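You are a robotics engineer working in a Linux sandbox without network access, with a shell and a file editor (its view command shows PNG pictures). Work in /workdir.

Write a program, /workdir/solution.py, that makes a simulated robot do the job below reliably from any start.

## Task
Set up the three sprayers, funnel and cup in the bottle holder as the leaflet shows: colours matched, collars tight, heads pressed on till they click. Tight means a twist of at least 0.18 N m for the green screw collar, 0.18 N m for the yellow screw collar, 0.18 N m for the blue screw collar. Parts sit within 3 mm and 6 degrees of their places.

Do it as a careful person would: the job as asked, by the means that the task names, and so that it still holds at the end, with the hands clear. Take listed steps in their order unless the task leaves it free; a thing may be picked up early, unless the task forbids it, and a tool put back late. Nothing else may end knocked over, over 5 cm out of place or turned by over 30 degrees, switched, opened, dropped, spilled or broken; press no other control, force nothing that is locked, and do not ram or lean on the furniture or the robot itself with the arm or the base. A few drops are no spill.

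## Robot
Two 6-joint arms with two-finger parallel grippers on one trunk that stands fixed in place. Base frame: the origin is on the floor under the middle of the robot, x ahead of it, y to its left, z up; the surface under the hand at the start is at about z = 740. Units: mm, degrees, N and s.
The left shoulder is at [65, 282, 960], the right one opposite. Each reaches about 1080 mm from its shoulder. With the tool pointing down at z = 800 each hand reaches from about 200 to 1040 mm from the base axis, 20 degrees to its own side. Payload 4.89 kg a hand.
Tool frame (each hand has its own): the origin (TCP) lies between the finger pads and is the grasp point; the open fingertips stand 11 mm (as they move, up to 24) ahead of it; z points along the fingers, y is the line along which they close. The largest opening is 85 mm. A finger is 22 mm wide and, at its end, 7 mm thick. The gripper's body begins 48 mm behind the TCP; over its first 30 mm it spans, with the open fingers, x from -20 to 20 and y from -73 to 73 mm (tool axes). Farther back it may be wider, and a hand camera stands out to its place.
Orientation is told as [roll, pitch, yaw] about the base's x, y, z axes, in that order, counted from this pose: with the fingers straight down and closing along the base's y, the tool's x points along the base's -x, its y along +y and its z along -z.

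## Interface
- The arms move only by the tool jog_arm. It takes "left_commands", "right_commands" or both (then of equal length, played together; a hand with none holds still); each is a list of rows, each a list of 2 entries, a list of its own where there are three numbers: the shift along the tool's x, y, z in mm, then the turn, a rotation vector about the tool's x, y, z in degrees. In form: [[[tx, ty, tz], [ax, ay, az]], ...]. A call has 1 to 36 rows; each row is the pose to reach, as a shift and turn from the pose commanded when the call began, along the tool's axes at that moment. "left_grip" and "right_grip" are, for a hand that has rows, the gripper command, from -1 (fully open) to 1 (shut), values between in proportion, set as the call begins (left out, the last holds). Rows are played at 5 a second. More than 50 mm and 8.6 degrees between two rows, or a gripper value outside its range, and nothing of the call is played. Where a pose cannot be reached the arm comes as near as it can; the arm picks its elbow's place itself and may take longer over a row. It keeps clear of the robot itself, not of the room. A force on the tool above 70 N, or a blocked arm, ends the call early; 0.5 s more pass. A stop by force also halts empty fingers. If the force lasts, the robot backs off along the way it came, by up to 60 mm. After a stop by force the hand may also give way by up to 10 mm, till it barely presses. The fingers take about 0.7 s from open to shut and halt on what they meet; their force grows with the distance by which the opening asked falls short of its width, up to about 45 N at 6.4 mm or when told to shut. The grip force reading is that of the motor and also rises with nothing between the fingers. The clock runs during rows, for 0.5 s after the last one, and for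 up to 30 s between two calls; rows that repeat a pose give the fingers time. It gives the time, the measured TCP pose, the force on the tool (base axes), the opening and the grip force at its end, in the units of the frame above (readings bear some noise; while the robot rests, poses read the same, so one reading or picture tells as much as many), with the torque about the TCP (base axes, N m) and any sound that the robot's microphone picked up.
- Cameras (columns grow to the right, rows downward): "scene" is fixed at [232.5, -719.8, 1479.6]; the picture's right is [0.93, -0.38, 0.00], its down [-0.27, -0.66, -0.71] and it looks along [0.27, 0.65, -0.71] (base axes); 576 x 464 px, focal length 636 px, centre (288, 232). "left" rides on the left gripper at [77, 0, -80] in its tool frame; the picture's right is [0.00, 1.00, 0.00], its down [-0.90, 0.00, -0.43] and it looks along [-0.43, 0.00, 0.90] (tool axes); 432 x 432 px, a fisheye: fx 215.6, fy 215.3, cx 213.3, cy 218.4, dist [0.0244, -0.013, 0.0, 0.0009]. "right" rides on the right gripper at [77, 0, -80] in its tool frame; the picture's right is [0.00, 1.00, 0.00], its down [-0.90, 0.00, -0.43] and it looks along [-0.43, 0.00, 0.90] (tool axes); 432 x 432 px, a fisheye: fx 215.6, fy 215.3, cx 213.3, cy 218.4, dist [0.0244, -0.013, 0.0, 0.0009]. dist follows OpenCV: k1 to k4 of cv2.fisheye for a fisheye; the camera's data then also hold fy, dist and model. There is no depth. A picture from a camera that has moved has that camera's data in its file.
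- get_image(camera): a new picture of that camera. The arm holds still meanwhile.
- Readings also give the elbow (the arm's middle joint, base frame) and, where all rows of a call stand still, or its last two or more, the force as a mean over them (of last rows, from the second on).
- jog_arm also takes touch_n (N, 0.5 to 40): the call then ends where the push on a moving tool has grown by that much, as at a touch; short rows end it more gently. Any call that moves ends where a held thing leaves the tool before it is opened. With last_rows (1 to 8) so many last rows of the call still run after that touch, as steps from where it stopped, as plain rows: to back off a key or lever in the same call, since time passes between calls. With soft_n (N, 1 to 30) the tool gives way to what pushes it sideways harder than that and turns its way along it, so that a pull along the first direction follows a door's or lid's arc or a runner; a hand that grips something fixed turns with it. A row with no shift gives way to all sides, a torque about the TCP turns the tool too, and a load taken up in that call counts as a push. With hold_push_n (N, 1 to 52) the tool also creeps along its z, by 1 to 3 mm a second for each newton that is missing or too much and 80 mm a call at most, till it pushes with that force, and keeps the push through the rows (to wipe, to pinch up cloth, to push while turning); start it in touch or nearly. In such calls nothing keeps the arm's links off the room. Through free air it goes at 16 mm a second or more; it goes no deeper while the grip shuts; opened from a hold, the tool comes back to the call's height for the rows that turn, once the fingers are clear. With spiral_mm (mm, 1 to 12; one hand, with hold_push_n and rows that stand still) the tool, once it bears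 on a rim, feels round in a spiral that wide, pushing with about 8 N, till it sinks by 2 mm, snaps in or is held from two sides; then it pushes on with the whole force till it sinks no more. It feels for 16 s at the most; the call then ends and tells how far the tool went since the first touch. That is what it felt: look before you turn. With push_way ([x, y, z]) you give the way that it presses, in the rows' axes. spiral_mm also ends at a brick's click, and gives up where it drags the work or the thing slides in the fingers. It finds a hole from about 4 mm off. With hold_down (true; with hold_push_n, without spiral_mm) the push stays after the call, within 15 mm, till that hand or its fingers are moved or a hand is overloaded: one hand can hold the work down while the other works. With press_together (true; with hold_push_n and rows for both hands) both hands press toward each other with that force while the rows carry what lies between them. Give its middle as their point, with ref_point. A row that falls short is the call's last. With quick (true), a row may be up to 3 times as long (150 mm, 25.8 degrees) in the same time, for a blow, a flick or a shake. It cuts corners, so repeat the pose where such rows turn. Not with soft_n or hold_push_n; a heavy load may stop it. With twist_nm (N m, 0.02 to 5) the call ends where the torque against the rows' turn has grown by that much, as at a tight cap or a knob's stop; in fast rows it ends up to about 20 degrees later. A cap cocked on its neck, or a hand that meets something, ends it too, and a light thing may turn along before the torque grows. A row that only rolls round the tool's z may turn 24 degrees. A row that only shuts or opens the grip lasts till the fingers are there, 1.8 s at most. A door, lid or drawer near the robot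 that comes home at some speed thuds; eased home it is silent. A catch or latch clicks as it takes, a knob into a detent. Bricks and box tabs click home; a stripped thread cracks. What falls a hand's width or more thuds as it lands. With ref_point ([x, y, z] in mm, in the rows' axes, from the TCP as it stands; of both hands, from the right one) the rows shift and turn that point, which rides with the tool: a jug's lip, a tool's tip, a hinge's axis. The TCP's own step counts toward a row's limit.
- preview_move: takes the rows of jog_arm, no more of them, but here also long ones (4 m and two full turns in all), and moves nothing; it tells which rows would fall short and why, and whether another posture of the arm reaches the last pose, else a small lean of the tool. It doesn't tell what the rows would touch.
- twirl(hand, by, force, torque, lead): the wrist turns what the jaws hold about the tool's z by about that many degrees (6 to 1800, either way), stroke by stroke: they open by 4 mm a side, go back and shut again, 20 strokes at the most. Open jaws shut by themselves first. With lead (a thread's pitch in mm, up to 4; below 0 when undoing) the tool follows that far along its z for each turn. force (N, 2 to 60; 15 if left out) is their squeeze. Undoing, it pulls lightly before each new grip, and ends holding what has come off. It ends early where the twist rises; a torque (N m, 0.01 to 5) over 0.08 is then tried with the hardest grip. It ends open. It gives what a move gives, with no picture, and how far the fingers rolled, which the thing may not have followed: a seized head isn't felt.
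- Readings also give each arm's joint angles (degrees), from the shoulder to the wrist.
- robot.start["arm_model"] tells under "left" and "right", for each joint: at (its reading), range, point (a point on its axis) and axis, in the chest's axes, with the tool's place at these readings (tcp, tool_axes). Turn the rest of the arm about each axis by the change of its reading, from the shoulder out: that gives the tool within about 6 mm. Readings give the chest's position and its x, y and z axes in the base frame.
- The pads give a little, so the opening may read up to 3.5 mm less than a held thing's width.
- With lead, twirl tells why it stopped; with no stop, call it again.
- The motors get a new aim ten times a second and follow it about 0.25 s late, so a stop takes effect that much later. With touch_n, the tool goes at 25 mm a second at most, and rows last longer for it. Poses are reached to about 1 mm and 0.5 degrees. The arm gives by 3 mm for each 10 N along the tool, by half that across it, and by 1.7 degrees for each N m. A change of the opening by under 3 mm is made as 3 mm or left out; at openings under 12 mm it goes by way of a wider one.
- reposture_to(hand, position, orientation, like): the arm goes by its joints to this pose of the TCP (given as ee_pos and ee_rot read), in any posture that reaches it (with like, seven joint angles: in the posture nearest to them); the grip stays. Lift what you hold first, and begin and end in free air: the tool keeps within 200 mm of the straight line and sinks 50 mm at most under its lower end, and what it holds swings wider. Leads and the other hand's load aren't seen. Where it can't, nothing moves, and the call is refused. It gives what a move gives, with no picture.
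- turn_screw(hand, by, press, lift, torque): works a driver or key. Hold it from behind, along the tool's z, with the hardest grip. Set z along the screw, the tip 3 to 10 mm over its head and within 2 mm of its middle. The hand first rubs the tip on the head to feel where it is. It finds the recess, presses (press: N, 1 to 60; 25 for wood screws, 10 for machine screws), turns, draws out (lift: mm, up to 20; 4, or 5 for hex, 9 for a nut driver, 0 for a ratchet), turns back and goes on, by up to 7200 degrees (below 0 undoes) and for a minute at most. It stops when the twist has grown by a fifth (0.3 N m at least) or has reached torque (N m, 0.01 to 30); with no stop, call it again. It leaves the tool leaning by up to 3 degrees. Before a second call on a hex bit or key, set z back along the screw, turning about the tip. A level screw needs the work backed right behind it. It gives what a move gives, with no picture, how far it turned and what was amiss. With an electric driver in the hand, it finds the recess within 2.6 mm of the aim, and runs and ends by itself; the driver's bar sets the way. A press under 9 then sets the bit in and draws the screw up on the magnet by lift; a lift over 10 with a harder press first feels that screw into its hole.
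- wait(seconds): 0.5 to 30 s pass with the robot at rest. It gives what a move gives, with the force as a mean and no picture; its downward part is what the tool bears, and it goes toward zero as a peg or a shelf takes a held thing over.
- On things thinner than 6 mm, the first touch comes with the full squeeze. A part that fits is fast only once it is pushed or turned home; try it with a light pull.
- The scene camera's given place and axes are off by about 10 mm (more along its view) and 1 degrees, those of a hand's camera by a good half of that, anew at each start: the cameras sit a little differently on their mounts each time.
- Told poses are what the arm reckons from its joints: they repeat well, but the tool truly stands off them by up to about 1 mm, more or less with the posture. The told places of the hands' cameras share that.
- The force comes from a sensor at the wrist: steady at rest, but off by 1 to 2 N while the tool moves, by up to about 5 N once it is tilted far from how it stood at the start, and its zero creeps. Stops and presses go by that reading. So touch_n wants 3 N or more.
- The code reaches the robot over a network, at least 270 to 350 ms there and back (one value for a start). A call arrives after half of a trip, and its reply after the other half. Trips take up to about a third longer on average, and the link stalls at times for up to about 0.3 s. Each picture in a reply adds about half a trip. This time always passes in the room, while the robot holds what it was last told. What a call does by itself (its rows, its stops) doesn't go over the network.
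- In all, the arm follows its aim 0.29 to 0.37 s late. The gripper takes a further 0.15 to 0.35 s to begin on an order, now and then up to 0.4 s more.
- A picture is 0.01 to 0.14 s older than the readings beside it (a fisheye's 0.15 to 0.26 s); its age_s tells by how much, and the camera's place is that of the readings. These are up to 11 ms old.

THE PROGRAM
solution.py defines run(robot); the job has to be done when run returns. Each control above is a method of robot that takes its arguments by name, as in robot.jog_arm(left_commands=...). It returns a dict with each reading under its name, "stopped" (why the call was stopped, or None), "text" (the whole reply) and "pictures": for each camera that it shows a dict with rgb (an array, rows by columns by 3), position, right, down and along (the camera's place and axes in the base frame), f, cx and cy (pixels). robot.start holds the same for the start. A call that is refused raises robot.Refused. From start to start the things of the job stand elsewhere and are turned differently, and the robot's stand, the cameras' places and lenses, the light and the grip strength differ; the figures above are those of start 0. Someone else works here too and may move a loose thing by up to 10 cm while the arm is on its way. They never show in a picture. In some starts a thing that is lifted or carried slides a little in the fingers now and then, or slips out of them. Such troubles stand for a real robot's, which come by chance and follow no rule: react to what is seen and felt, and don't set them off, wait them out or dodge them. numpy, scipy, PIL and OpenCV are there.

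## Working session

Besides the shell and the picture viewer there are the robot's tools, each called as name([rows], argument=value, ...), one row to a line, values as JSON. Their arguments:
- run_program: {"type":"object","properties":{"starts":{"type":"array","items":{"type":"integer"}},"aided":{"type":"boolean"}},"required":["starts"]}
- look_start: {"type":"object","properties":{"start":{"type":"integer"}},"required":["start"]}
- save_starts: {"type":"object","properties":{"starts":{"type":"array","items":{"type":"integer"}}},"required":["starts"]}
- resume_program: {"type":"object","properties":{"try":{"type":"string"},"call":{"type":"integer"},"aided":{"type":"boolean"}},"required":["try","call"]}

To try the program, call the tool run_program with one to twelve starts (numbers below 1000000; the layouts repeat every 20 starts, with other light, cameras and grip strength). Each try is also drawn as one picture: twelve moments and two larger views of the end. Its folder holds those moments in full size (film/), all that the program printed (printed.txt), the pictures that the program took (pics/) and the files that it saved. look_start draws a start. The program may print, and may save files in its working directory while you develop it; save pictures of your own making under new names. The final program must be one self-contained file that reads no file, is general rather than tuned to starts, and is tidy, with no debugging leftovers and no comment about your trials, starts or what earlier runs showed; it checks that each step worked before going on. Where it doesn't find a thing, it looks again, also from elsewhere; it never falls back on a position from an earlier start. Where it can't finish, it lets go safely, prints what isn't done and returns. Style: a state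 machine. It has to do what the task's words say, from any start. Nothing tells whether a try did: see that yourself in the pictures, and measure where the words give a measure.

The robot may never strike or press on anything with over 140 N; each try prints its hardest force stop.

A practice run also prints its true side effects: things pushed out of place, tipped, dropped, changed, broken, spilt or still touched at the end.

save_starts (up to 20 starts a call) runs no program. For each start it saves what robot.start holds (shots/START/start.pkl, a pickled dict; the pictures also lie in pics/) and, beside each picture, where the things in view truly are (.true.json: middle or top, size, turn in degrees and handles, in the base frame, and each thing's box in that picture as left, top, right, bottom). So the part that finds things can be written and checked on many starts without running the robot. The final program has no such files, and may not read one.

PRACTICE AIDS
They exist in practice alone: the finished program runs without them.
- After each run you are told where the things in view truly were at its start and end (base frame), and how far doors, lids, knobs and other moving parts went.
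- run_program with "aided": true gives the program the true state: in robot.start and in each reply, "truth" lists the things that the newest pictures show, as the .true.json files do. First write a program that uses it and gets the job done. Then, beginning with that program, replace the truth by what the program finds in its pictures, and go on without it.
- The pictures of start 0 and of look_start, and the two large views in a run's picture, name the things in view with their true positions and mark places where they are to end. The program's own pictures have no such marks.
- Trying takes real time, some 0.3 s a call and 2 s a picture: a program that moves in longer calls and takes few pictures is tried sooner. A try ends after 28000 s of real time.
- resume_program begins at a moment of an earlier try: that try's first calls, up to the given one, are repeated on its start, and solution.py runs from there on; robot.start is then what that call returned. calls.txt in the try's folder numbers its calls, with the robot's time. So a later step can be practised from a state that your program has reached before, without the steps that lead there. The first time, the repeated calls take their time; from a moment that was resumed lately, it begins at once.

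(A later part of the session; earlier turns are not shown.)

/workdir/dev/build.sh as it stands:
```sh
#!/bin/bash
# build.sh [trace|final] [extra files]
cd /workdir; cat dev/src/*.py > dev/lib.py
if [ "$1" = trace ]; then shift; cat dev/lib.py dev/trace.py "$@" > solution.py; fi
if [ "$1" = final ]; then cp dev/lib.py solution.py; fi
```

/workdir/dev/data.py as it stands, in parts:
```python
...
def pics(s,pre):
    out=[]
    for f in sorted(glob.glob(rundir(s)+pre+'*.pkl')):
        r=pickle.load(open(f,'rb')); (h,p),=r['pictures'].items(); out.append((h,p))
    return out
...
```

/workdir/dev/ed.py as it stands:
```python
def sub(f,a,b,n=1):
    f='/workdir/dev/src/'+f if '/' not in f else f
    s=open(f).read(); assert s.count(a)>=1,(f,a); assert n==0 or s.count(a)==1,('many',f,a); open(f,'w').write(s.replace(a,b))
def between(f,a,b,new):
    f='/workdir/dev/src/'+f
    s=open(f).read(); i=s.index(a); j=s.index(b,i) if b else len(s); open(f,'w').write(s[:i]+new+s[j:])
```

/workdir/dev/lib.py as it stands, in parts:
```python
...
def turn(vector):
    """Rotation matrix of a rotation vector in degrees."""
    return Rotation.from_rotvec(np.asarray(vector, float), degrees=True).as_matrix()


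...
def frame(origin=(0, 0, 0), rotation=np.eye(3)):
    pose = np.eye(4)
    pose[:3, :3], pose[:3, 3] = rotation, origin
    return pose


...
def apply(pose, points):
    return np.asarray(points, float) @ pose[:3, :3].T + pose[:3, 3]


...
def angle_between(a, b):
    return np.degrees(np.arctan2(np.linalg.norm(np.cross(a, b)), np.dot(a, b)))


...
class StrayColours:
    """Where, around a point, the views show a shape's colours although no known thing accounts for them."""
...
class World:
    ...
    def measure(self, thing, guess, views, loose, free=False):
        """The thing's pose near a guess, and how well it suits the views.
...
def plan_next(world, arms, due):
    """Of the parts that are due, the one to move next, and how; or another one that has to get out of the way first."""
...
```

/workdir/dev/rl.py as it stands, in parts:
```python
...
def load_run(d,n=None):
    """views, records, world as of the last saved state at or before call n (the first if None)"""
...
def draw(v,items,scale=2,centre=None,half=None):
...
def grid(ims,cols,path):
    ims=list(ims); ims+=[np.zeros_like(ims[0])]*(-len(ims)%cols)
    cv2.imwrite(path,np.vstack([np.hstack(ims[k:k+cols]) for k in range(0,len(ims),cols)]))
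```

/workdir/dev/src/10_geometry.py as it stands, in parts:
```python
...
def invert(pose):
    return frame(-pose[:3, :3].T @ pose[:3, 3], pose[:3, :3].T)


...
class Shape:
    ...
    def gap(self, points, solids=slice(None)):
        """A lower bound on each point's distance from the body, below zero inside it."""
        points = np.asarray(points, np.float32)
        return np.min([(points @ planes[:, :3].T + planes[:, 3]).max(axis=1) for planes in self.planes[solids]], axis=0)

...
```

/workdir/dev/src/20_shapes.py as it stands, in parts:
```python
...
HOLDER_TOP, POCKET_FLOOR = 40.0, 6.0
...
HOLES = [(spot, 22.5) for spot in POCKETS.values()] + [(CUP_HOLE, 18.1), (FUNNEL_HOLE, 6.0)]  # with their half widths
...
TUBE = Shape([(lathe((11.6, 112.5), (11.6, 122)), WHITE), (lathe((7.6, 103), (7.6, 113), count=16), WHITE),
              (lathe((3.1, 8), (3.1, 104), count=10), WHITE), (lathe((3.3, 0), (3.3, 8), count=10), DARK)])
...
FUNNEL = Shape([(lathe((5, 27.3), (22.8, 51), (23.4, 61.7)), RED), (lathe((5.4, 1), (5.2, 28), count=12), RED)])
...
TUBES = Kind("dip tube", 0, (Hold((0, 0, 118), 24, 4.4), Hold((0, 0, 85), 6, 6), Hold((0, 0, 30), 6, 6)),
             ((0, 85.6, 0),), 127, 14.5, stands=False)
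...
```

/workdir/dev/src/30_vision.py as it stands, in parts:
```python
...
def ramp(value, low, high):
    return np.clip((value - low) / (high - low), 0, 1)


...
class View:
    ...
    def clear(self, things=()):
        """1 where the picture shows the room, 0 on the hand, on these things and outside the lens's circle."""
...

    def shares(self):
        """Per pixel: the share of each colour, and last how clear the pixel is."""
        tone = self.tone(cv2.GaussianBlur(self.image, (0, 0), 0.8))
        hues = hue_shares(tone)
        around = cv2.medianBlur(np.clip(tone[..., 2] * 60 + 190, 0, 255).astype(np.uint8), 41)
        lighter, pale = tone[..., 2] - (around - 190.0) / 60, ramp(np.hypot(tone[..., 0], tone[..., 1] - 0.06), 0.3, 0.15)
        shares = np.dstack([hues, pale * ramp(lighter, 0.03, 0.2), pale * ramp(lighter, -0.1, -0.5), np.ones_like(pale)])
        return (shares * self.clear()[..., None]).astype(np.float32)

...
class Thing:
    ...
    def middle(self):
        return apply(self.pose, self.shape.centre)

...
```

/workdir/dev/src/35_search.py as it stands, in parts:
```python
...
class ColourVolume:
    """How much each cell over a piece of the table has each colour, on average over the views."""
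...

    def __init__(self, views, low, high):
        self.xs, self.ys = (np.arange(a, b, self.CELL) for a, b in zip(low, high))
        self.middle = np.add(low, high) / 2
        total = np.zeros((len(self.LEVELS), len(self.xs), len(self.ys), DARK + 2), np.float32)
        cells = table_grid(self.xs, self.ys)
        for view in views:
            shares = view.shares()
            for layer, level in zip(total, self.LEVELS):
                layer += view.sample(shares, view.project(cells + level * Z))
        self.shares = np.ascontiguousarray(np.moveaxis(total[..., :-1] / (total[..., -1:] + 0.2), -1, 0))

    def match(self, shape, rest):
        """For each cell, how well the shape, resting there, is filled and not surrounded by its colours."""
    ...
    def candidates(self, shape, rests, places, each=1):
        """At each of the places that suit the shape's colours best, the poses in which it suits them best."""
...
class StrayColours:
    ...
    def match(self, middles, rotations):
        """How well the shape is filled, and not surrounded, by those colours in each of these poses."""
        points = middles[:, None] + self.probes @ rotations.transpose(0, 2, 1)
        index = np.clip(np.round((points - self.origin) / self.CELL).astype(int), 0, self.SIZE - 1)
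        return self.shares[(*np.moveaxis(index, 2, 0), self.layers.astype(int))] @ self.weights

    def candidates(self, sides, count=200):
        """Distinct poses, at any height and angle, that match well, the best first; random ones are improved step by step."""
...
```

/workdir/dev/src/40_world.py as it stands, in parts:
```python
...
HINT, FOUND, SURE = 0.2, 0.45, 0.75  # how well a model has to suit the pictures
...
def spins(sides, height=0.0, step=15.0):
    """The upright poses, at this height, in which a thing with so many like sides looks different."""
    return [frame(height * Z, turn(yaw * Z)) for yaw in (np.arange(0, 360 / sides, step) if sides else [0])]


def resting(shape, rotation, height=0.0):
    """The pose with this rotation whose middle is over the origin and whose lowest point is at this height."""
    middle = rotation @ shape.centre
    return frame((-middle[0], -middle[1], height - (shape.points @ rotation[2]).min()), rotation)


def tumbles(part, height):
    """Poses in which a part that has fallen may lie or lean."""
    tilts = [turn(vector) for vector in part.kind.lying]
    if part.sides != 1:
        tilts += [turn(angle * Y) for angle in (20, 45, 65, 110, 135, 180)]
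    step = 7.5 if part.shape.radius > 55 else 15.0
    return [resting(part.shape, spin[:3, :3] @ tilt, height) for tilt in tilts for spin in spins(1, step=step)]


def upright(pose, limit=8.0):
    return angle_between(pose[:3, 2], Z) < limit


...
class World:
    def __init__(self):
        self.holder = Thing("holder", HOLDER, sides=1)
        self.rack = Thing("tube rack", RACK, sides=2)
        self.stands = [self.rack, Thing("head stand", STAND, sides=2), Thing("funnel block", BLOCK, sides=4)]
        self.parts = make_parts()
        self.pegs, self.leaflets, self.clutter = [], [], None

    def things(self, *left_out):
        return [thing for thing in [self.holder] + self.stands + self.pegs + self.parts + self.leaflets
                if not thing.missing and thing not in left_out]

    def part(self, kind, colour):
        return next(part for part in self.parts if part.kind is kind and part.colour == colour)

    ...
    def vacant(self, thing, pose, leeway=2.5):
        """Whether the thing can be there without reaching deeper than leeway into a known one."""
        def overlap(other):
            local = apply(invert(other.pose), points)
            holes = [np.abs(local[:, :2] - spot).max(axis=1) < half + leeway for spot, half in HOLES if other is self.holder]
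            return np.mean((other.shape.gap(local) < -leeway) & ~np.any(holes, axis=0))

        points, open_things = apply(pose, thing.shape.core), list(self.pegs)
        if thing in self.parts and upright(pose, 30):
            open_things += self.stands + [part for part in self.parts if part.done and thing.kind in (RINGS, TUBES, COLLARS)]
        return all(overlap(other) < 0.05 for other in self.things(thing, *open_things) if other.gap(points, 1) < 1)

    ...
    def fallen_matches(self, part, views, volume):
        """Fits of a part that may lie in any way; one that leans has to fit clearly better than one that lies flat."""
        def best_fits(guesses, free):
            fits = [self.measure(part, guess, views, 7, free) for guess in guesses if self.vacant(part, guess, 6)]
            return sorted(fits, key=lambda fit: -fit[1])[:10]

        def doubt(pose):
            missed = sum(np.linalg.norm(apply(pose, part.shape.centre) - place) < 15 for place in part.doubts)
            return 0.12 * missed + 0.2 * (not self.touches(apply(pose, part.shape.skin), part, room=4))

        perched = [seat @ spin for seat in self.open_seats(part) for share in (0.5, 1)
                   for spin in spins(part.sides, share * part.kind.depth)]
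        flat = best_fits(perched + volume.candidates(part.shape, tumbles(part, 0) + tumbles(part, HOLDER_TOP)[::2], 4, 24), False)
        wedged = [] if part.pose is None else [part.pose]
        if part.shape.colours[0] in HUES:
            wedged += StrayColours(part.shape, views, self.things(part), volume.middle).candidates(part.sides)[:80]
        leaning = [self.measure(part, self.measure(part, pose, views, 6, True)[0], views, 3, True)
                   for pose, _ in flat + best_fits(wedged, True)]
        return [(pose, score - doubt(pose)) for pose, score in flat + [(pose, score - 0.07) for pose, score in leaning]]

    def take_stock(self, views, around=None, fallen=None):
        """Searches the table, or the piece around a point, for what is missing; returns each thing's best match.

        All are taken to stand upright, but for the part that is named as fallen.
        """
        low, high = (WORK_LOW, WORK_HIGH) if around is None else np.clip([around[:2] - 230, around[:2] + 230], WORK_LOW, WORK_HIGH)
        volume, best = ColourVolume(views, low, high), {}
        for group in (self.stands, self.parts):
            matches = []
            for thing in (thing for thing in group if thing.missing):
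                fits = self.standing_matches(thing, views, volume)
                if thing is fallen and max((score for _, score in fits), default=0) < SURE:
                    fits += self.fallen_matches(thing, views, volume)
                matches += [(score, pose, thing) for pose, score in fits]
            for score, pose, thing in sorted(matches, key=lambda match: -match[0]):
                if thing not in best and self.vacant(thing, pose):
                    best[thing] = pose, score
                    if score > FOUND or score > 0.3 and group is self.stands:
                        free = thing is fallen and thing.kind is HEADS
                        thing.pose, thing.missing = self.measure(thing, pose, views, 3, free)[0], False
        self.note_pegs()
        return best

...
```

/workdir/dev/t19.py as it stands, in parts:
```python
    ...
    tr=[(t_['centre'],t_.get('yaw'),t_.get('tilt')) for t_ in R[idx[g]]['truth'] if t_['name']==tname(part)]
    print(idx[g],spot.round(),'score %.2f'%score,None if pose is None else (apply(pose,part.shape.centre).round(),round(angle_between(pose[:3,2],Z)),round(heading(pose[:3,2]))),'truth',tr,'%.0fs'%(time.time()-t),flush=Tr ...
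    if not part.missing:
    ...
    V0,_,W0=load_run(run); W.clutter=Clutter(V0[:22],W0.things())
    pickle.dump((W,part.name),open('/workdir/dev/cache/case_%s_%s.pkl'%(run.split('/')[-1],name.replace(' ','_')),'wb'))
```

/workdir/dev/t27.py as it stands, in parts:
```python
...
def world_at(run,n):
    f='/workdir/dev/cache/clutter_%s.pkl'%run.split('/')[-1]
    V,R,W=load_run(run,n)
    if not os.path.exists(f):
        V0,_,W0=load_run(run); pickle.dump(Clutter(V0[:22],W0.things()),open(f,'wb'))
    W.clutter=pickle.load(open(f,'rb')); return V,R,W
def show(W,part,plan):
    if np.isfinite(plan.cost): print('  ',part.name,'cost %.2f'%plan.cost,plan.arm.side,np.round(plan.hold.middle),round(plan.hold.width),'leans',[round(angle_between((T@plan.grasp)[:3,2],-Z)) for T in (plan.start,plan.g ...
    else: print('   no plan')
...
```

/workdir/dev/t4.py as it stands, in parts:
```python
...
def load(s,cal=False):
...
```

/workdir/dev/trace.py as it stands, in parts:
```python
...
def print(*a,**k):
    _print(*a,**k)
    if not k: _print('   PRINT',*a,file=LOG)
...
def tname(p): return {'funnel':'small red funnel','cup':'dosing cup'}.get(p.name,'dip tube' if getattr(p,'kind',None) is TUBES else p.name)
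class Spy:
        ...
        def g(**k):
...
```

View /workdir/v/a.png

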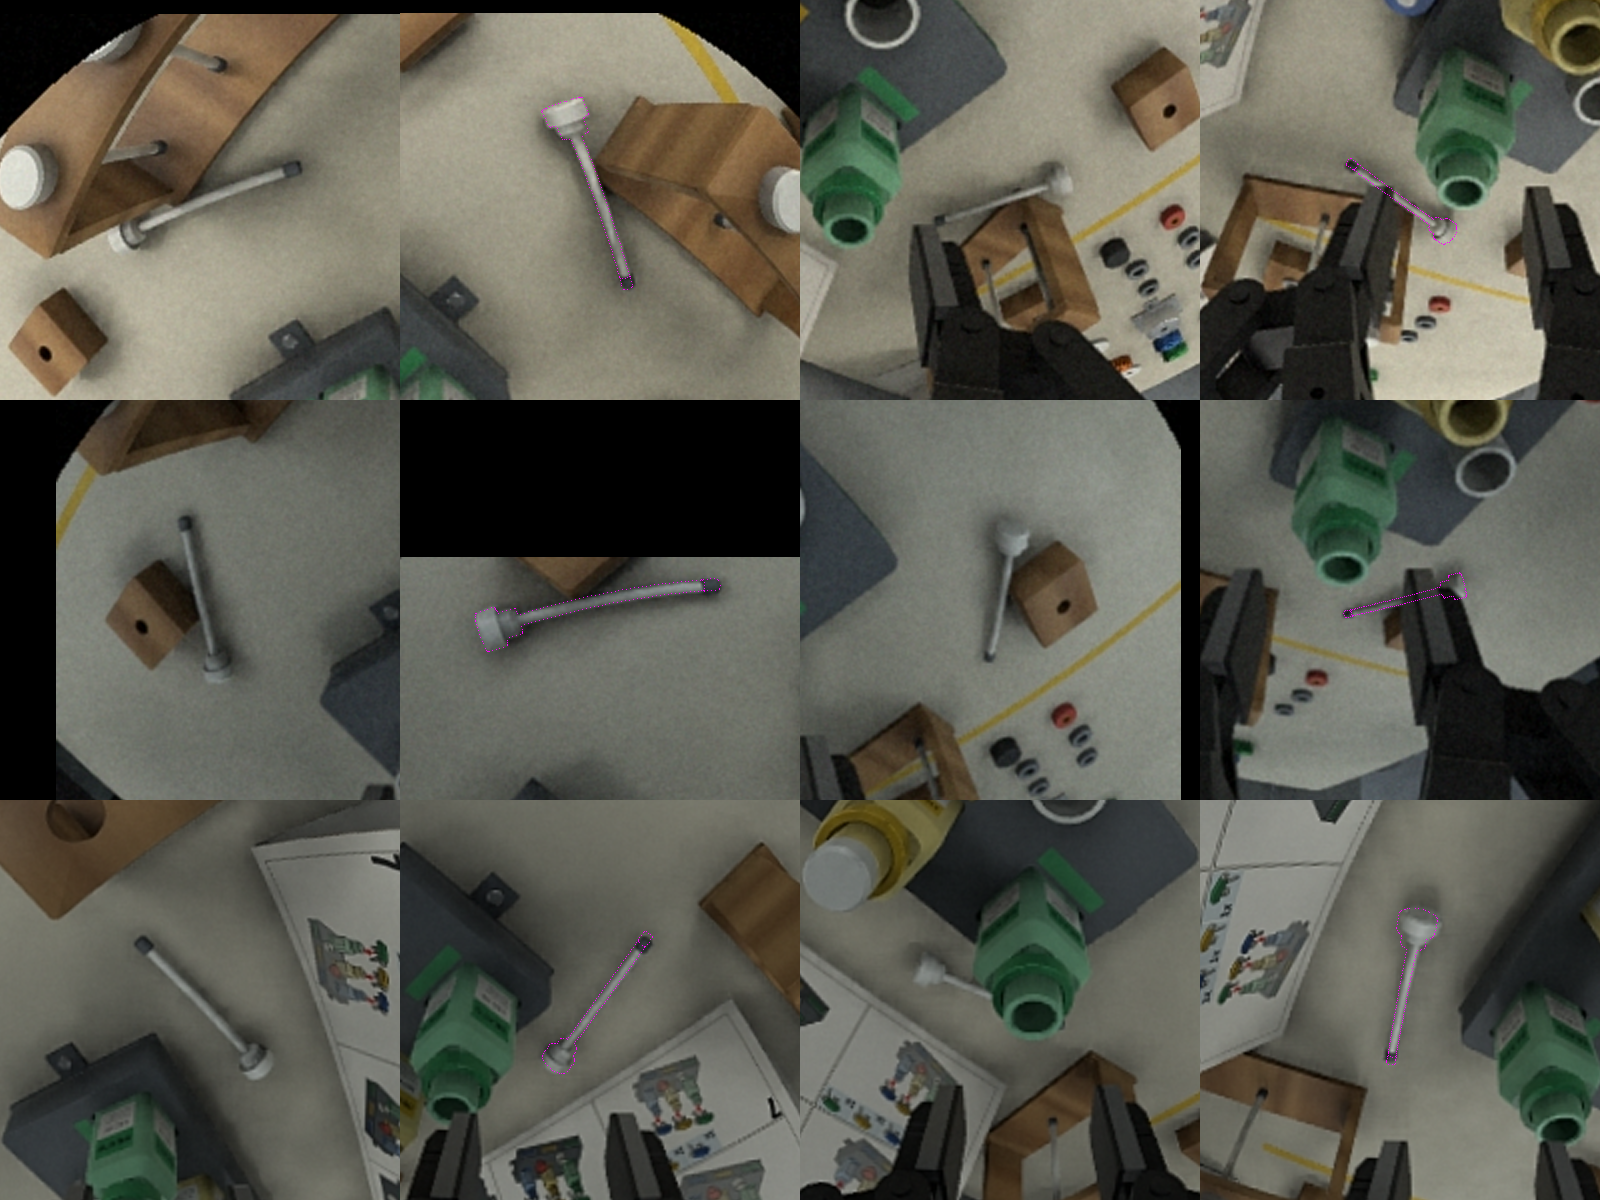

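```bash
cd /workdir/dev; export OMP_NUM_THREADS=1; python - <<'E'
from ed import *
sub('30_vision.py','''    def shares(self):
        """Per pixel: the share of each colour, and last how clear the pixel is."""''','''    def shares(self, ignored=()):
        """Per pixel: the share of each colour, and last how clear the pixel is, also of the ignored things."""''')
sub('30_vision.py','pale * ramp(lighter, 0.03, 0.2)','pale * ramp(lighter, -0.2, 0.2)')
sub('30_vision.py','(shares * self.clear()[..., None])','(shares * self.clear(ignored)[..., None])')
sub('35_search.py','def __init__(self, views, low, high):','def __init__(self, views, low, high, ignored=()):')
sub('35_search.py','''            shares = view.shares()
            for layer''','''            shares = view.shares(ignored)
            for layer''')
sub('40_world.py','ColourVolume(views, low, high), {}','ColourVolume(views, low, high, self.leaflets), {}')
E
bash build.sh; cat > /tmp/q3.py <<'E'
from rl import *
for run,n,name in (('021_start11',183,'green dip tube'),('021_start12',202,'green dip tube'),('021_start14',338,'green dip tube'),('021_start7',0,'yellow dip tube')):
    R=pickle.load(open('/workdir/runs/'+run+'/pics.pkl','rb'))
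    idx=[i for i,r in enumerate(R) if r['state']=='SEARCH' and r['part']==name][:4]
    V,R,W=load_run('/workdir/runs/'+run,R[idx[0]]['n']); part=[p for p in W.parts if p.name==name][0]; part.tries=1
    views=[V[i] for i in idx]
    print(run,idx,[t['centre'] for t in R[idx[0]]['truth'] if t['name']=='dip tube' and t.get('tilt',0)>10])
    vol=ColourVolume(views,part.middle[:2]-230,part.middle[:2]+230,W.leaflets)
    for rests in (tumbles(part,0)[:48],tumbles(part, 0) + tumbles(part, HOLDER_TOP)[::2]):
        sc=np.stack([vol.match(part.shape,r) for r in rests]).max(axis=0)
        cands=vol.candidates(part.shape, rests, 6, 1)
        print(' cands %.2f'%sc.max(),[apply(p,TUBE.centre).round().astype(int).tolist() for p in cands])
    fits=W.fallen_matches(part,views,vol)
    for p,s in sorted(fits,key=lambda f:-f[1])[:4]: print('   ',apply(p,part.shape.centre),round(angle_between(p[:3,2],Z)),'%.2f'%s,W.vacant(part,p))
E
PYTHONPATH=$PYTHONPATH:/workdir/dev python /tmp/q3.py
```

```text
021_start11 [66, 67, 68, 69] [[660.0, 247.0, 749.0]]
 cands 0.26 [[663, 256, 748], [774, 310, 748], [750, 277, 748], [510, -137, 748], [735, 19, 748], [507, 265, 748]]
 cands 0.32 [[744, -116, 809], [744, -116, 809], [852, -125, 812], [663, 256, 748], [687, 274, 791], [642, 283, 786]]
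    [660.34 246.82 748.56] 86 0.75 True
    [660.29 246.81 749.85] 86 0.71 True
    [659.73 246.79 750.03] 86 0.70 True
    [658.29 247.98 748.57] 86 0.56 True
021_start12 [70, 71, 72, 73] [[592.0, 176.0, 748.0]]
 cands 0.26 [[589, 176, 748], [751, -133, 748], [574, 209, 748], [889, -118, 748], [601, 194, 748], [562, 230, 748]]
 cands 0.26 [[763, -151, 791], [589, 176, 748], [892, -175, 791], [877, -142, 769], [685, -109, 826], [766, 245, 788]]
    [591.53 176.29 748.31] 86 0.69 True
    [591.15 175.1  748.97] 86 0.67 True
    [591.68 175.99 748.87] 85 0.65 True
    [589.73 175.81 748.08] 86 0.48 True
021_start14 [125, 126, 127, 128] [[755.0, 32.0, 748.0]]
 cands 0.21 [[755, 32, 748], [860, 137, 748], [539, -172, 748], [539, -172, 748], [722, 32, 748], [539, -196, 748]]
 cands 0.28 [[884, 131, 788], [608, -166, 826], [908, 194, 812], [884, 131, 788], [854, 113, 786], [890, 173, 791]]
    [899.09 151.   798.48] 20 0.23 True
    [ 622.15 -169.62  813.18] 110 0.18 True
    [ 623.62 -169.67  811.83] 110 0.18 True
    [902.68 153.61 797.58] 20 0.18 True
021_start7 [68, 69, 70, 71] [[810.0, 191.0, 748.0]]
 cands 0.35 [[956, 273, 748], [812, 195, 748], [746, 168, 748], [914, 276, 748], [911, 327, 748], [911, 327, 748]]
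 cands 0.35 [[956, 273, 748], [953, 312, 791], [812, 195, 748], [980, 369, 791], [686, -9, 826], [953, 312, 791]]
    [810.98 192.74 748.04] 86 0.65 True
    [810.75 191.97 748.13] 87 0.61 True
    [810.61 191.26 748.67] 85 0.58 True
    [810.87 191.1  748.33] 86 0.54 True
```

```bash
cd /workdir/dev; export OMP_NUM_THREADS=1; python - <<'E'
from ed import *
between('40_world.py','def tumbles(part, height):','def upright(','''def tumbles(part, tilts, height):
    """The poses in which a part with one of these tilts rests at this height."""
    step = 7.5 if part.shape.radius > 55 else 15.0
    return [resting(part.shape, spin[:3, :3] @ turn(tilt), height) for tilt in tilts for spin in spins(1, step=step)]


''')
sub('40_world.py','''        flat = best_fits(perched + volume.candidates(part.shape, tumbles(part, 0) + tumbles(part, HOLDER_TOP)[::2], 4, 24), False)
''','''        tilts = [angle * Y for angle in (20, 45, 65, 110, 135, 180) if part.sides != 1]
        propped = tumbles(part, part.kind.lying, HOLDER_TOP) + tumbles(part, tilts, 0) + tumbles(part, tilts, HOLDER_TOP)[::2]
        flat = best_fits(perched + volume.candidates(part.shape, tumbles(part, part.kind.lying, 0), 5, 8)
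                         + volume.candidates(part.shape, propped, 4, 20), False)
''')
sub('35_search.py','(total[..., -1:] + 0.2)','(total[..., -1:] + 0.7)')
E
bash build.sh; cat > t28.py <<'E'
# t28.py RUN:part[:group] ... : replays a search (first two looks), saves the case, plans
from t27 import *
ims=[]
for a in sys.argv[1:]:
    run,name,*g=a.split(':'); g=int(g[0]) if g else 0; run='/workdir/runs/'+run
    R=pickle.load(open(run+'/pics.pkl','rb'))
    starts=[i for i,r in enumerate(R) if r['state']=='SEARCH' and r['part']==name and (R[i-1]['state']!='SEARCH' or R[i-1]['part']!=name)]
    i=starts[g]; idx=[k for k in range(i,min(i+8,len(R))) if R[k]['state']=='SEARCH']
    V,R,W=world_at(run,R[i]['n']); part=[p for p in W.parts if p.name==name][0]; part.tries=1; part.missing=True; t=time.time()
    pose,score=W.take_stock([V[k] for k in idx],part.middle,part).get(part,(None,0))
    tr=[(t_['centre'],t_.get('yaw'),t_.get('tilt')) for t_ in R[i]['truth'] if t_['name']==tname(part) and (part.kind is not TUBES or t_['tilt']>5)]
    print(a,len(starts),idx,'score %.2f'%score,None if pose is None else (apply(pose,part.shape.centre).round(),round(angle_between(pose[:3,2],Z))),'truth',tr,'%.0fs'%(time.time()-t),flush=True)
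    if part.missing: continue
    ims+=[draw(V[k],[(part.shape,part.pose)],2,part.middle,100) for k in idx[-4:]]
    pickle.dump((W,part.name),open('/workdir/dev/cache/case_%s_%s.pkl'%(run.split('/')[-1],name.replace(' ','_')),'wb'))
    p,plan=plan_next(W,arms,[part]); show(W,p,plan)
if ims: grid(ims,4,os.environ.get('OUT','/workdir/v/a.png'))
E
(OUT=/workdir/v/b.png python t28.py "021_start11:green dip tube" "021_start12:green dip tube" "021_start14:green dip tube" > /tmp/a1.txt 2>&1 &) ; python t28.py "021_start7:yellow dip tube" "021_start10:funnel:-1" "021_start17:blue neck ring:-1"; sleep 20; cat /tmp/a1.txt
```

```text
021_start7:yellow dip tube 1 [68, 69, 70, 71, 72, 73, 74, 75] score 0.04 (array([869., 336., 812.]), 0) truth [([810.0, 191.0, 748.0], 170.0, 86)] 2s
021_start10:funnel:-1 2 [37, 38, 39, 40, 41, 42, 43, 44] score 0.61 (array([ 690., -105.,  757.]), 45) truth [([668.0, -76.0, 784.0], -71.0, 134)] 32s
   no plan
021_start17:blue neck ring:-1 1 [54, 55, 56, 57, 58, 59, 60, 61] score 0.72 (array([748., -45., 787.]), 1) truth [([748.0, -45.0, 785.0], 106.0, 0)] 38s
   no plan
021_start11:green dip tube 2 [66, 67, 68, 69, 70, 71, 72, 73] score 0.71 (array([660., 247., 750.]), 86) truth [([660.0, 247.0, 749.0], 54.0, 87)] 26s
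   green dip tube cost 9.07 left [  0   0 118] 24 leans [14, 14] place 8.0 [480. -73. 743.] tilt 86 heading -60 120
021_start12:green dip tube 5 [70, 71, 72, 73, 74, 75, 76, 77] score 0.69 (array([592., 176., 748.]), 86) truth [([592.0, 176.0, 748.0], -27.0, 86)] 28s
   green dip tube cost 4.01 left [  0   0 118] 24 leans [32, 54] place 0.0 [730.  39. 755.] tilt 0 heading -30 -7
021_start14:green dip tube 1 [125, 126, 127, 128, 129, 130, 131, 132] score 0.00 (array([882., 183., 811.]), 0) truth [([755.0, 32.0, 748.0], -165.0, 86)] 1s
```

View /workdir/v/a.png

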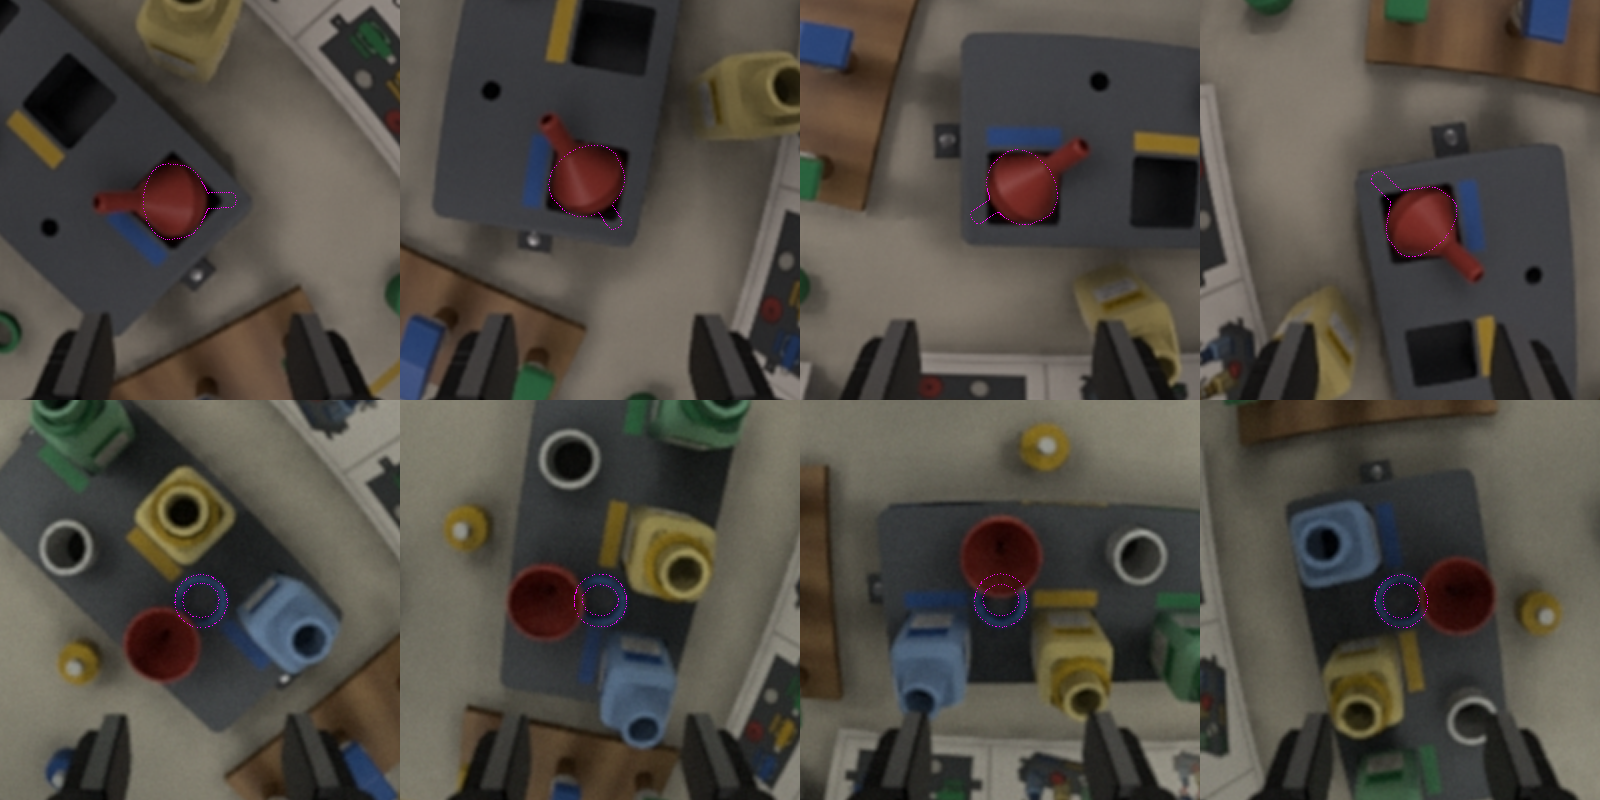

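```bash
cd /workdir/dev; export OMP_NUM_THREADS=1; python - <<'E'
from ed import *
sub('40_world.py','''if thing is fallen and max((score for _, score in fits), default=0) < SURE:''','''if thing is fallen and not any(score > SURE and self.vacant(thing, pose) for pose, score in fits):''')
sub('40_world.py','''        def overlap(other):
            local = apply(invert(other.pose), points)
            holes = [np.abs(local[:, :2] - spot).max(axis=1) < half + leeway for spot, half in HOLES if other is self.holder]
            return np.mean((other.shape.gap(local) < -leeway) & ~np.any(holes, axis=0))
''','''        def overlaps(other):
            local = apply(invert(other.pose), points)
            holes = [np.abs(local[:, :2] - spot).max(axis=1) < half + leeway for spot, half in HOLES if other is self.holder]
            depths = -other.shape.gap(local) * ~np.any(holes, axis=0)
            return np.mean(depths > leeway) > 0.05 or other is self.holder and depths.max() > 2 * leeway
''')
sub('40_world.py','''        return all(overlap(other) < 0.05 for other''','''        return not any(overlaps(other) for other''')
E
bash build.sh; cat t21.py; sed -n 95,191p src/10_geometry.py; (OUT=/workdir/v/b.png python t28.py "021_start7:yellow dip tube" "021_start14:green dip tube" > /tmp/a1.txt 2>&1 &) ; python t28.py "021_start10:funnel:-1" "021_start3:blue spray head:-1"; sleep 20; cat /tmp/a1.txt
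```

```text
# t21.py RUN seed count: random fallen poses near the holder, how many can be planned
from rl import *
import lib
run=sys.argv[1]; rng=np.random.default_rng(int(sys.argv[2])); arms=[Arm(Dummy,'left'),Arm(Dummy,'right')]
V,R,W0=load_run(run); W0.clutter=Clutter(V[:22],W0.things())
res={}
for k in range(int(sys.argv[3])):
    kind=[RINGS,TUBES,COLLARS,COLLARS,HEADS,FUNNELS,BOTTLES][k%7]; p0=[p for p in W0.parts if p.kind is kind][-1]
    W=W0.ahead(p0); part=replace(p0,tries=1); W.parts=[part if p is p0 else p for p in W.parts]
    for p in W.parts: p.done = p is not part and p not in W0.parts
    for _ in range(10000):
        xy=rng.uniform((-110,-230),(140,300)) if rng.random()<.6 else rng.uniform((-60,-120),(60,120)); pos=apply(W.holder.pose,(*xy,0))
        opts=[turn(v) for v in kind.lying]+[np.eye(3)]*kind.stands+[turn(134*Y)]*(kind is COLLARS)
        rot=turn(rng.uniform(0,360)*Z)@(np.eye(3) if kind is RINGS else opts[rng.integers(len(opts))])
        h=HOLDER_TOP if abs(xy[0])<60 and abs(xy[1])<122 else 0
        part.pose=frame(pos)@resting(part.shape,rot,h+.1); pts=apply(part.pose,part.shape.skin)
        if all(t.gap(pts,1)>0 for t in W.things(part)): break
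    t=time.time(); p,plan=plan_next(W,arms,[part])
    tag='inf' if np.isinf(plan.cost) else 'rescue' if plan.place.cost>=12 else 'ok'; res.setdefault(kind.name,[]).append(tag)
    if tag!='ok': print(kind.name,xy.round(),h,'tilt %.0f head %.0f'%(angle_between(rot[:,2],Z),heading(rot[:,2])),tag,'%.1f'%plan.cost,'%.0fs'%(time.time()-t),*([] if tag=='inf' else [np.round(plan.hold.middle),round(plan.hold.width),round(angle_between((plan.start@plan.grasp)[:3,2],-Z))]),flush=True)
for k,v in res.items(): print(k,{t:v.count(t) for t in set(v)})
    return np.array([[x, y, z] for x, z in profile for y in (-half_y, half_y)], float)


def points_along(starts, ends, spacing):
    """Evenly spaced points on a list of segments, with the index of each point's segment."""
    lengths = np.linalg.norm(ends - starts, axis=1)
    reach = np.cumsum(lengths)
    at = np.arange(spacing / 2, reach[-1] if len(reach) else 0, spacing)
    index = np.searchsorted(reach, at)
    share = 1 - (reach[index] - at) / lengths[index]
    return starts[index] + share[:, None] * (ends - starts)[index], index


class Shape:
    """A rigid body made of coloured convex solids, with flat marks (holes, stripes) on upward faces."""

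    def __init__(self, solids, marks=()):
        self.corners = [np.asarray(corners, float) for corners, _ in solids]
        self.colours = np.array([colour for _, colour in solids])
        self.marks = list(marks)
        hulls = [ConvexHull(corners) for corners in self.corners]
        planes = [hull.equations[np.unique(hull.equations.round(4), axis=0, return_index=True)[1]]
                  for hull in hulls]
        most = max(map(len, planes))
        self.planes = np.array([p[np.arange(most) % len(p)] for p in planes], np.float32)
        edges = [(hull.points[np.delete(hull.simplices[face], k)], hull.equations[[face, other]], colour)
                 for hull, colour in zip(hulls, self.colours)
                 for face, others in enumerate(hull.neighbors) for k, other in enumerate(others)
                 if face < other and hull.equations[face, :3] @ hull.equations[other, :3] < 0.99999]
        self.edge_ends, self.edge_faces, self.edge_colours = (np.array(column) for column in zip(*edges))
        self.points = np.vstack(self.corners)
        self.centre = (self.points.min(axis=0) + self.points.max(axis=0)) / 2
        self.radius = np.linalg.norm(self.points - self.centre, axis=1).max()

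    def skin(self):
        """Points spread over the body's surface."""
        hulls = [ConvexHull(corners) for corners in self.corners]
        starts = np.vstack([hull.points[hull.simplices].reshape(-1, 3) for hull in hulls])
        ends = np.vstack([hull.points[np.roll(hull.simplices, 1, axis=1)].reshape(-1, 3) for hull in hulls])
        points = np.vstack([self.points, points_along(starts, ends, 4.0)[0]])
        points = points[self.gap(points) > -1]
        return points[np.unique(np.round(points / 7), axis=0, return_index=True)[1]]

    def core(self):
        """Points spread through the body, away from its surface."""
        areas = np.array([ConvexHull(corners).area for corners in self.corners])
        pick = np.random.default_rng(0).choice
        return np.vstack([0.3 * corners.mean(axis=0) + 0.7 * pick(corners, (int(count) + 1, 2)).mean(axis=1)
                          for corners, count in zip(self.corners, 100 * areas / areas.sum())])

    def only_marks(self, colours):
        """The marks of these colours, as thin solids."""
        return Shape([(np.vstack([corners - Z, corners + Z]), colour) for corners, colour in self.marks if colour in colours])

    def cast(self, origins, rays, grow=0.0):
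        """How far each ray goes till it meets the body (inf if never), and the colour that it meets."""
        rays = np.asarray(rays, np.float32)
        normals = self.planes[..., :3].reshape(-1, 3).T
        size = (-1,) + self.planes.shape[:2]
        height = (np.asarray(origins, np.float32) @ normals).reshape(size) + self.planes[..., 3] - np.float32(grow)
        slope = (rays @ normals).reshape(size)
        slope[np.abs(slope) < 1e-7] = 1e-7
        crossing = -height / slope
        enter = np.where(slope < 0, crossing, -np.inf).max(axis=2)
        leave = np.where(slope > 0, crossing, np.inf).min(axis=2)
        enter[(enter >= leave) | (leave < 0)] = np.inf
        return enter.min(axis=1), self.colours[enter.argmin(axis=1)]

    def gap(self, points, solids=slice(None)):
        """A lower bound on each point's distance from the body, below zero inside it."""
        points = np.asarray(points, np.float32)
        return np.min([(points @ planes[:, :3].T + planes[:, 3]).max(axis=1) for planes in self.planes[solids]], axis=0)

    def outline(self, eye, spacing):
        """The colour edges that show from eye: points, outward normals across the view, inside colours."""
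        front = self.edge_faces[..., :3] @ eye + self.edge_faces[..., 3] > 0
        rim = front[:, 0] != front[:, 1]
        starts, ends = self.edge_ends[rim, 0], self.edge_ends[rim, 1]
        outward, colours = self.edge_faces[rim, :, :3].sum(axis=1), self.edge_colours[rim]
        painted = np.zeros(len(starts), bool)
        for corners, colour in self.marks:
            if eye[2] > corners[0, 2] + 0.2 * np.linalg.norm(eye - corners[0]):
                following = np.roll(corners, -1, axis=0)
                starts, ends = np.vstack([starts, corners]), np.vstack([ends, following])
                outward = np.vstack([outward, np.cross(following - corners, Z)])
                colours = np.append(colours, [colour] * len(corners))
                painted = np.append(painted, [True] * len(corners))
        points, index = points_along(starts, ends, spacing)
        normals = unit(np.cross((ends - starts)[index], points - eye))
        normals *= np.sign(np.sum(normals * outward[index], axis=1))[:, None]
        depth, behind = self.cast(eye, unit(points + 0.4 * normals - eye))
        hidden = depth < np.linalg.norm(points - eye, axis=1) - 2.5
        merged = np.isfinite(depth) & (behind == colours[index]) & ~painted[index]
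        keep = ~hidden & ~merged
        return points[keep], normals[keep], colours[index][keep]
021_start10:funnel:-1 2 [37, 38, 39, 40, 41, 42, 43, 44] score 0.54 (array([ 690., -100.,  758.]), 35) truth [([668.0, -76.0, 784.0], -71.0, 134)] 32s
   no plan
021_start3:blue spray head:-1 3 [209, 210, 211, 212, 213, 214, 215, 216] score 0.77 (array([ 411., -179.,  752.]), 90) truth [] 48s
   blue spray head cost 5.59 right [11  0 30] 74 leans [49, 42] place 0.0 [680. -89. 882.] tilt 0 heading -90 2
021_start7:yellow dip tube 1 [68, 69, 70, 71, 72, 73, 74, 75] score 0.75 (array([810., 192., 748.]), 86) truth [([810.0, 191.0, 748.0], 170.0, 86)] 24s
   yellow dip tube cost 9.15 left [ 0  0 85] 6 leans [2, 2] place 8.0 [417.  10. 743.] tilt 86 heading 30 30
021_start14:green dip tube 1 [125, 126, 127, 128, 129, 130, 131, 132] score 0.73 (array([755.,  32., 748.]), 86) truth [([755.0, 32.0, 748.0], -165.0, 86)] 27s
   green dip tube cost 3.98 right [  0   0 118] 24 leans [32, 54] place 0.0 [681. -10. 754.] tilt 0 heading 45 34
```

```bash
cd /workdir/dev; export OMP_NUM_THREADS=1; cat > /tmp/q4.py <<'E'
from t27 import *
V,R,W=world_at('/workdir/runs/021_start10',111); part=W.parts[0]; part.tries=1; part.missing=True
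views=V[37:45]; c=np.array([668,-76,784.])
g=[frame(c-r@FUNNEL.centre,r) for y in range(90,180,10) for r in [turn((y+180)*Z)@turn(134*Y)]]
fits=[W.measure(part,W.measure(part,p,views,6,True)[0],views,3,True) for p in g]
pose,s=max(fits,key=lambda f:f[1]); print('true',apply(pose,FUNNEL.centre),angle_between(pose[:3,2],Z),s,W.vacant(part,pose),W.vacant(part,pose,6))
st=StrayColours(FUNNEL,views,W.things(part),part.middle[:2]); cs=st.candidates(0)
for p in cs[:14]: print(apply(p,FUNNEL.centre).round(),round(angle_between(p[:3,2],Z)),W.vacant(part,p,6),'%.2f'%st.match(apply(p,st.middle)[None],p[None,:3,:3])[0],'%.2f'%W.measure(part,p,views,7,True)[1])
print('true stray',st.match(apply(pose,st.middle)[None],pose[None,:3,:3]))
part.pose=pose; part.missing=False; p,plan=plan_next(W,arms,[part]); show(W,p,plan)
grid([draw(v,[(part.shape,pose)],3,c,60) for v in views],4,'/workdir/v/a.png')
E
PYTHONPATH=$PYTHONPATH:/workdir/dev python /tmp/q4.py
```

```text
true [668.7  -77.46 784.63] 133.06092248560233 0.8991175650782167 True True
[ 669. -106.  783.] 59 True 0.59 0.38
[ 670. -106.  783.] 59 True 0.58 0.38
[ 669. -105.  786.] 64 True 0.58 0.35
[677. -91. 809.] 176 True 0.58 0.48
[ 666. -106.  782.] 57 True 0.57 0.37
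[ 666. -100.  778.] 44 False 0.57 0.38
[ 664. -102.  781.] 55 False 0.57 0.38
[695. -94. 778.] 44 True 0.56 0.40
[672. -76. 779.] 46 False 0.56 0.44
[696. -80. 781.] 59 True 0.56 0.34
[688. -91. 809.] 161 True 0.56 0.40
[682. -97. 808.] 166 True 0.56 0.47
[ 689. -108.  783.] 55 True 0.56 0.32
[ 678. -107.  781.] 49 True 0.56 0.35
true stray [0.06]
   funnel cost 10.28 right [ 0  0 14] 11 leans [31, 31] place 6.8 [ 395. -226.  745.] tilt 71 heading 60 60
```

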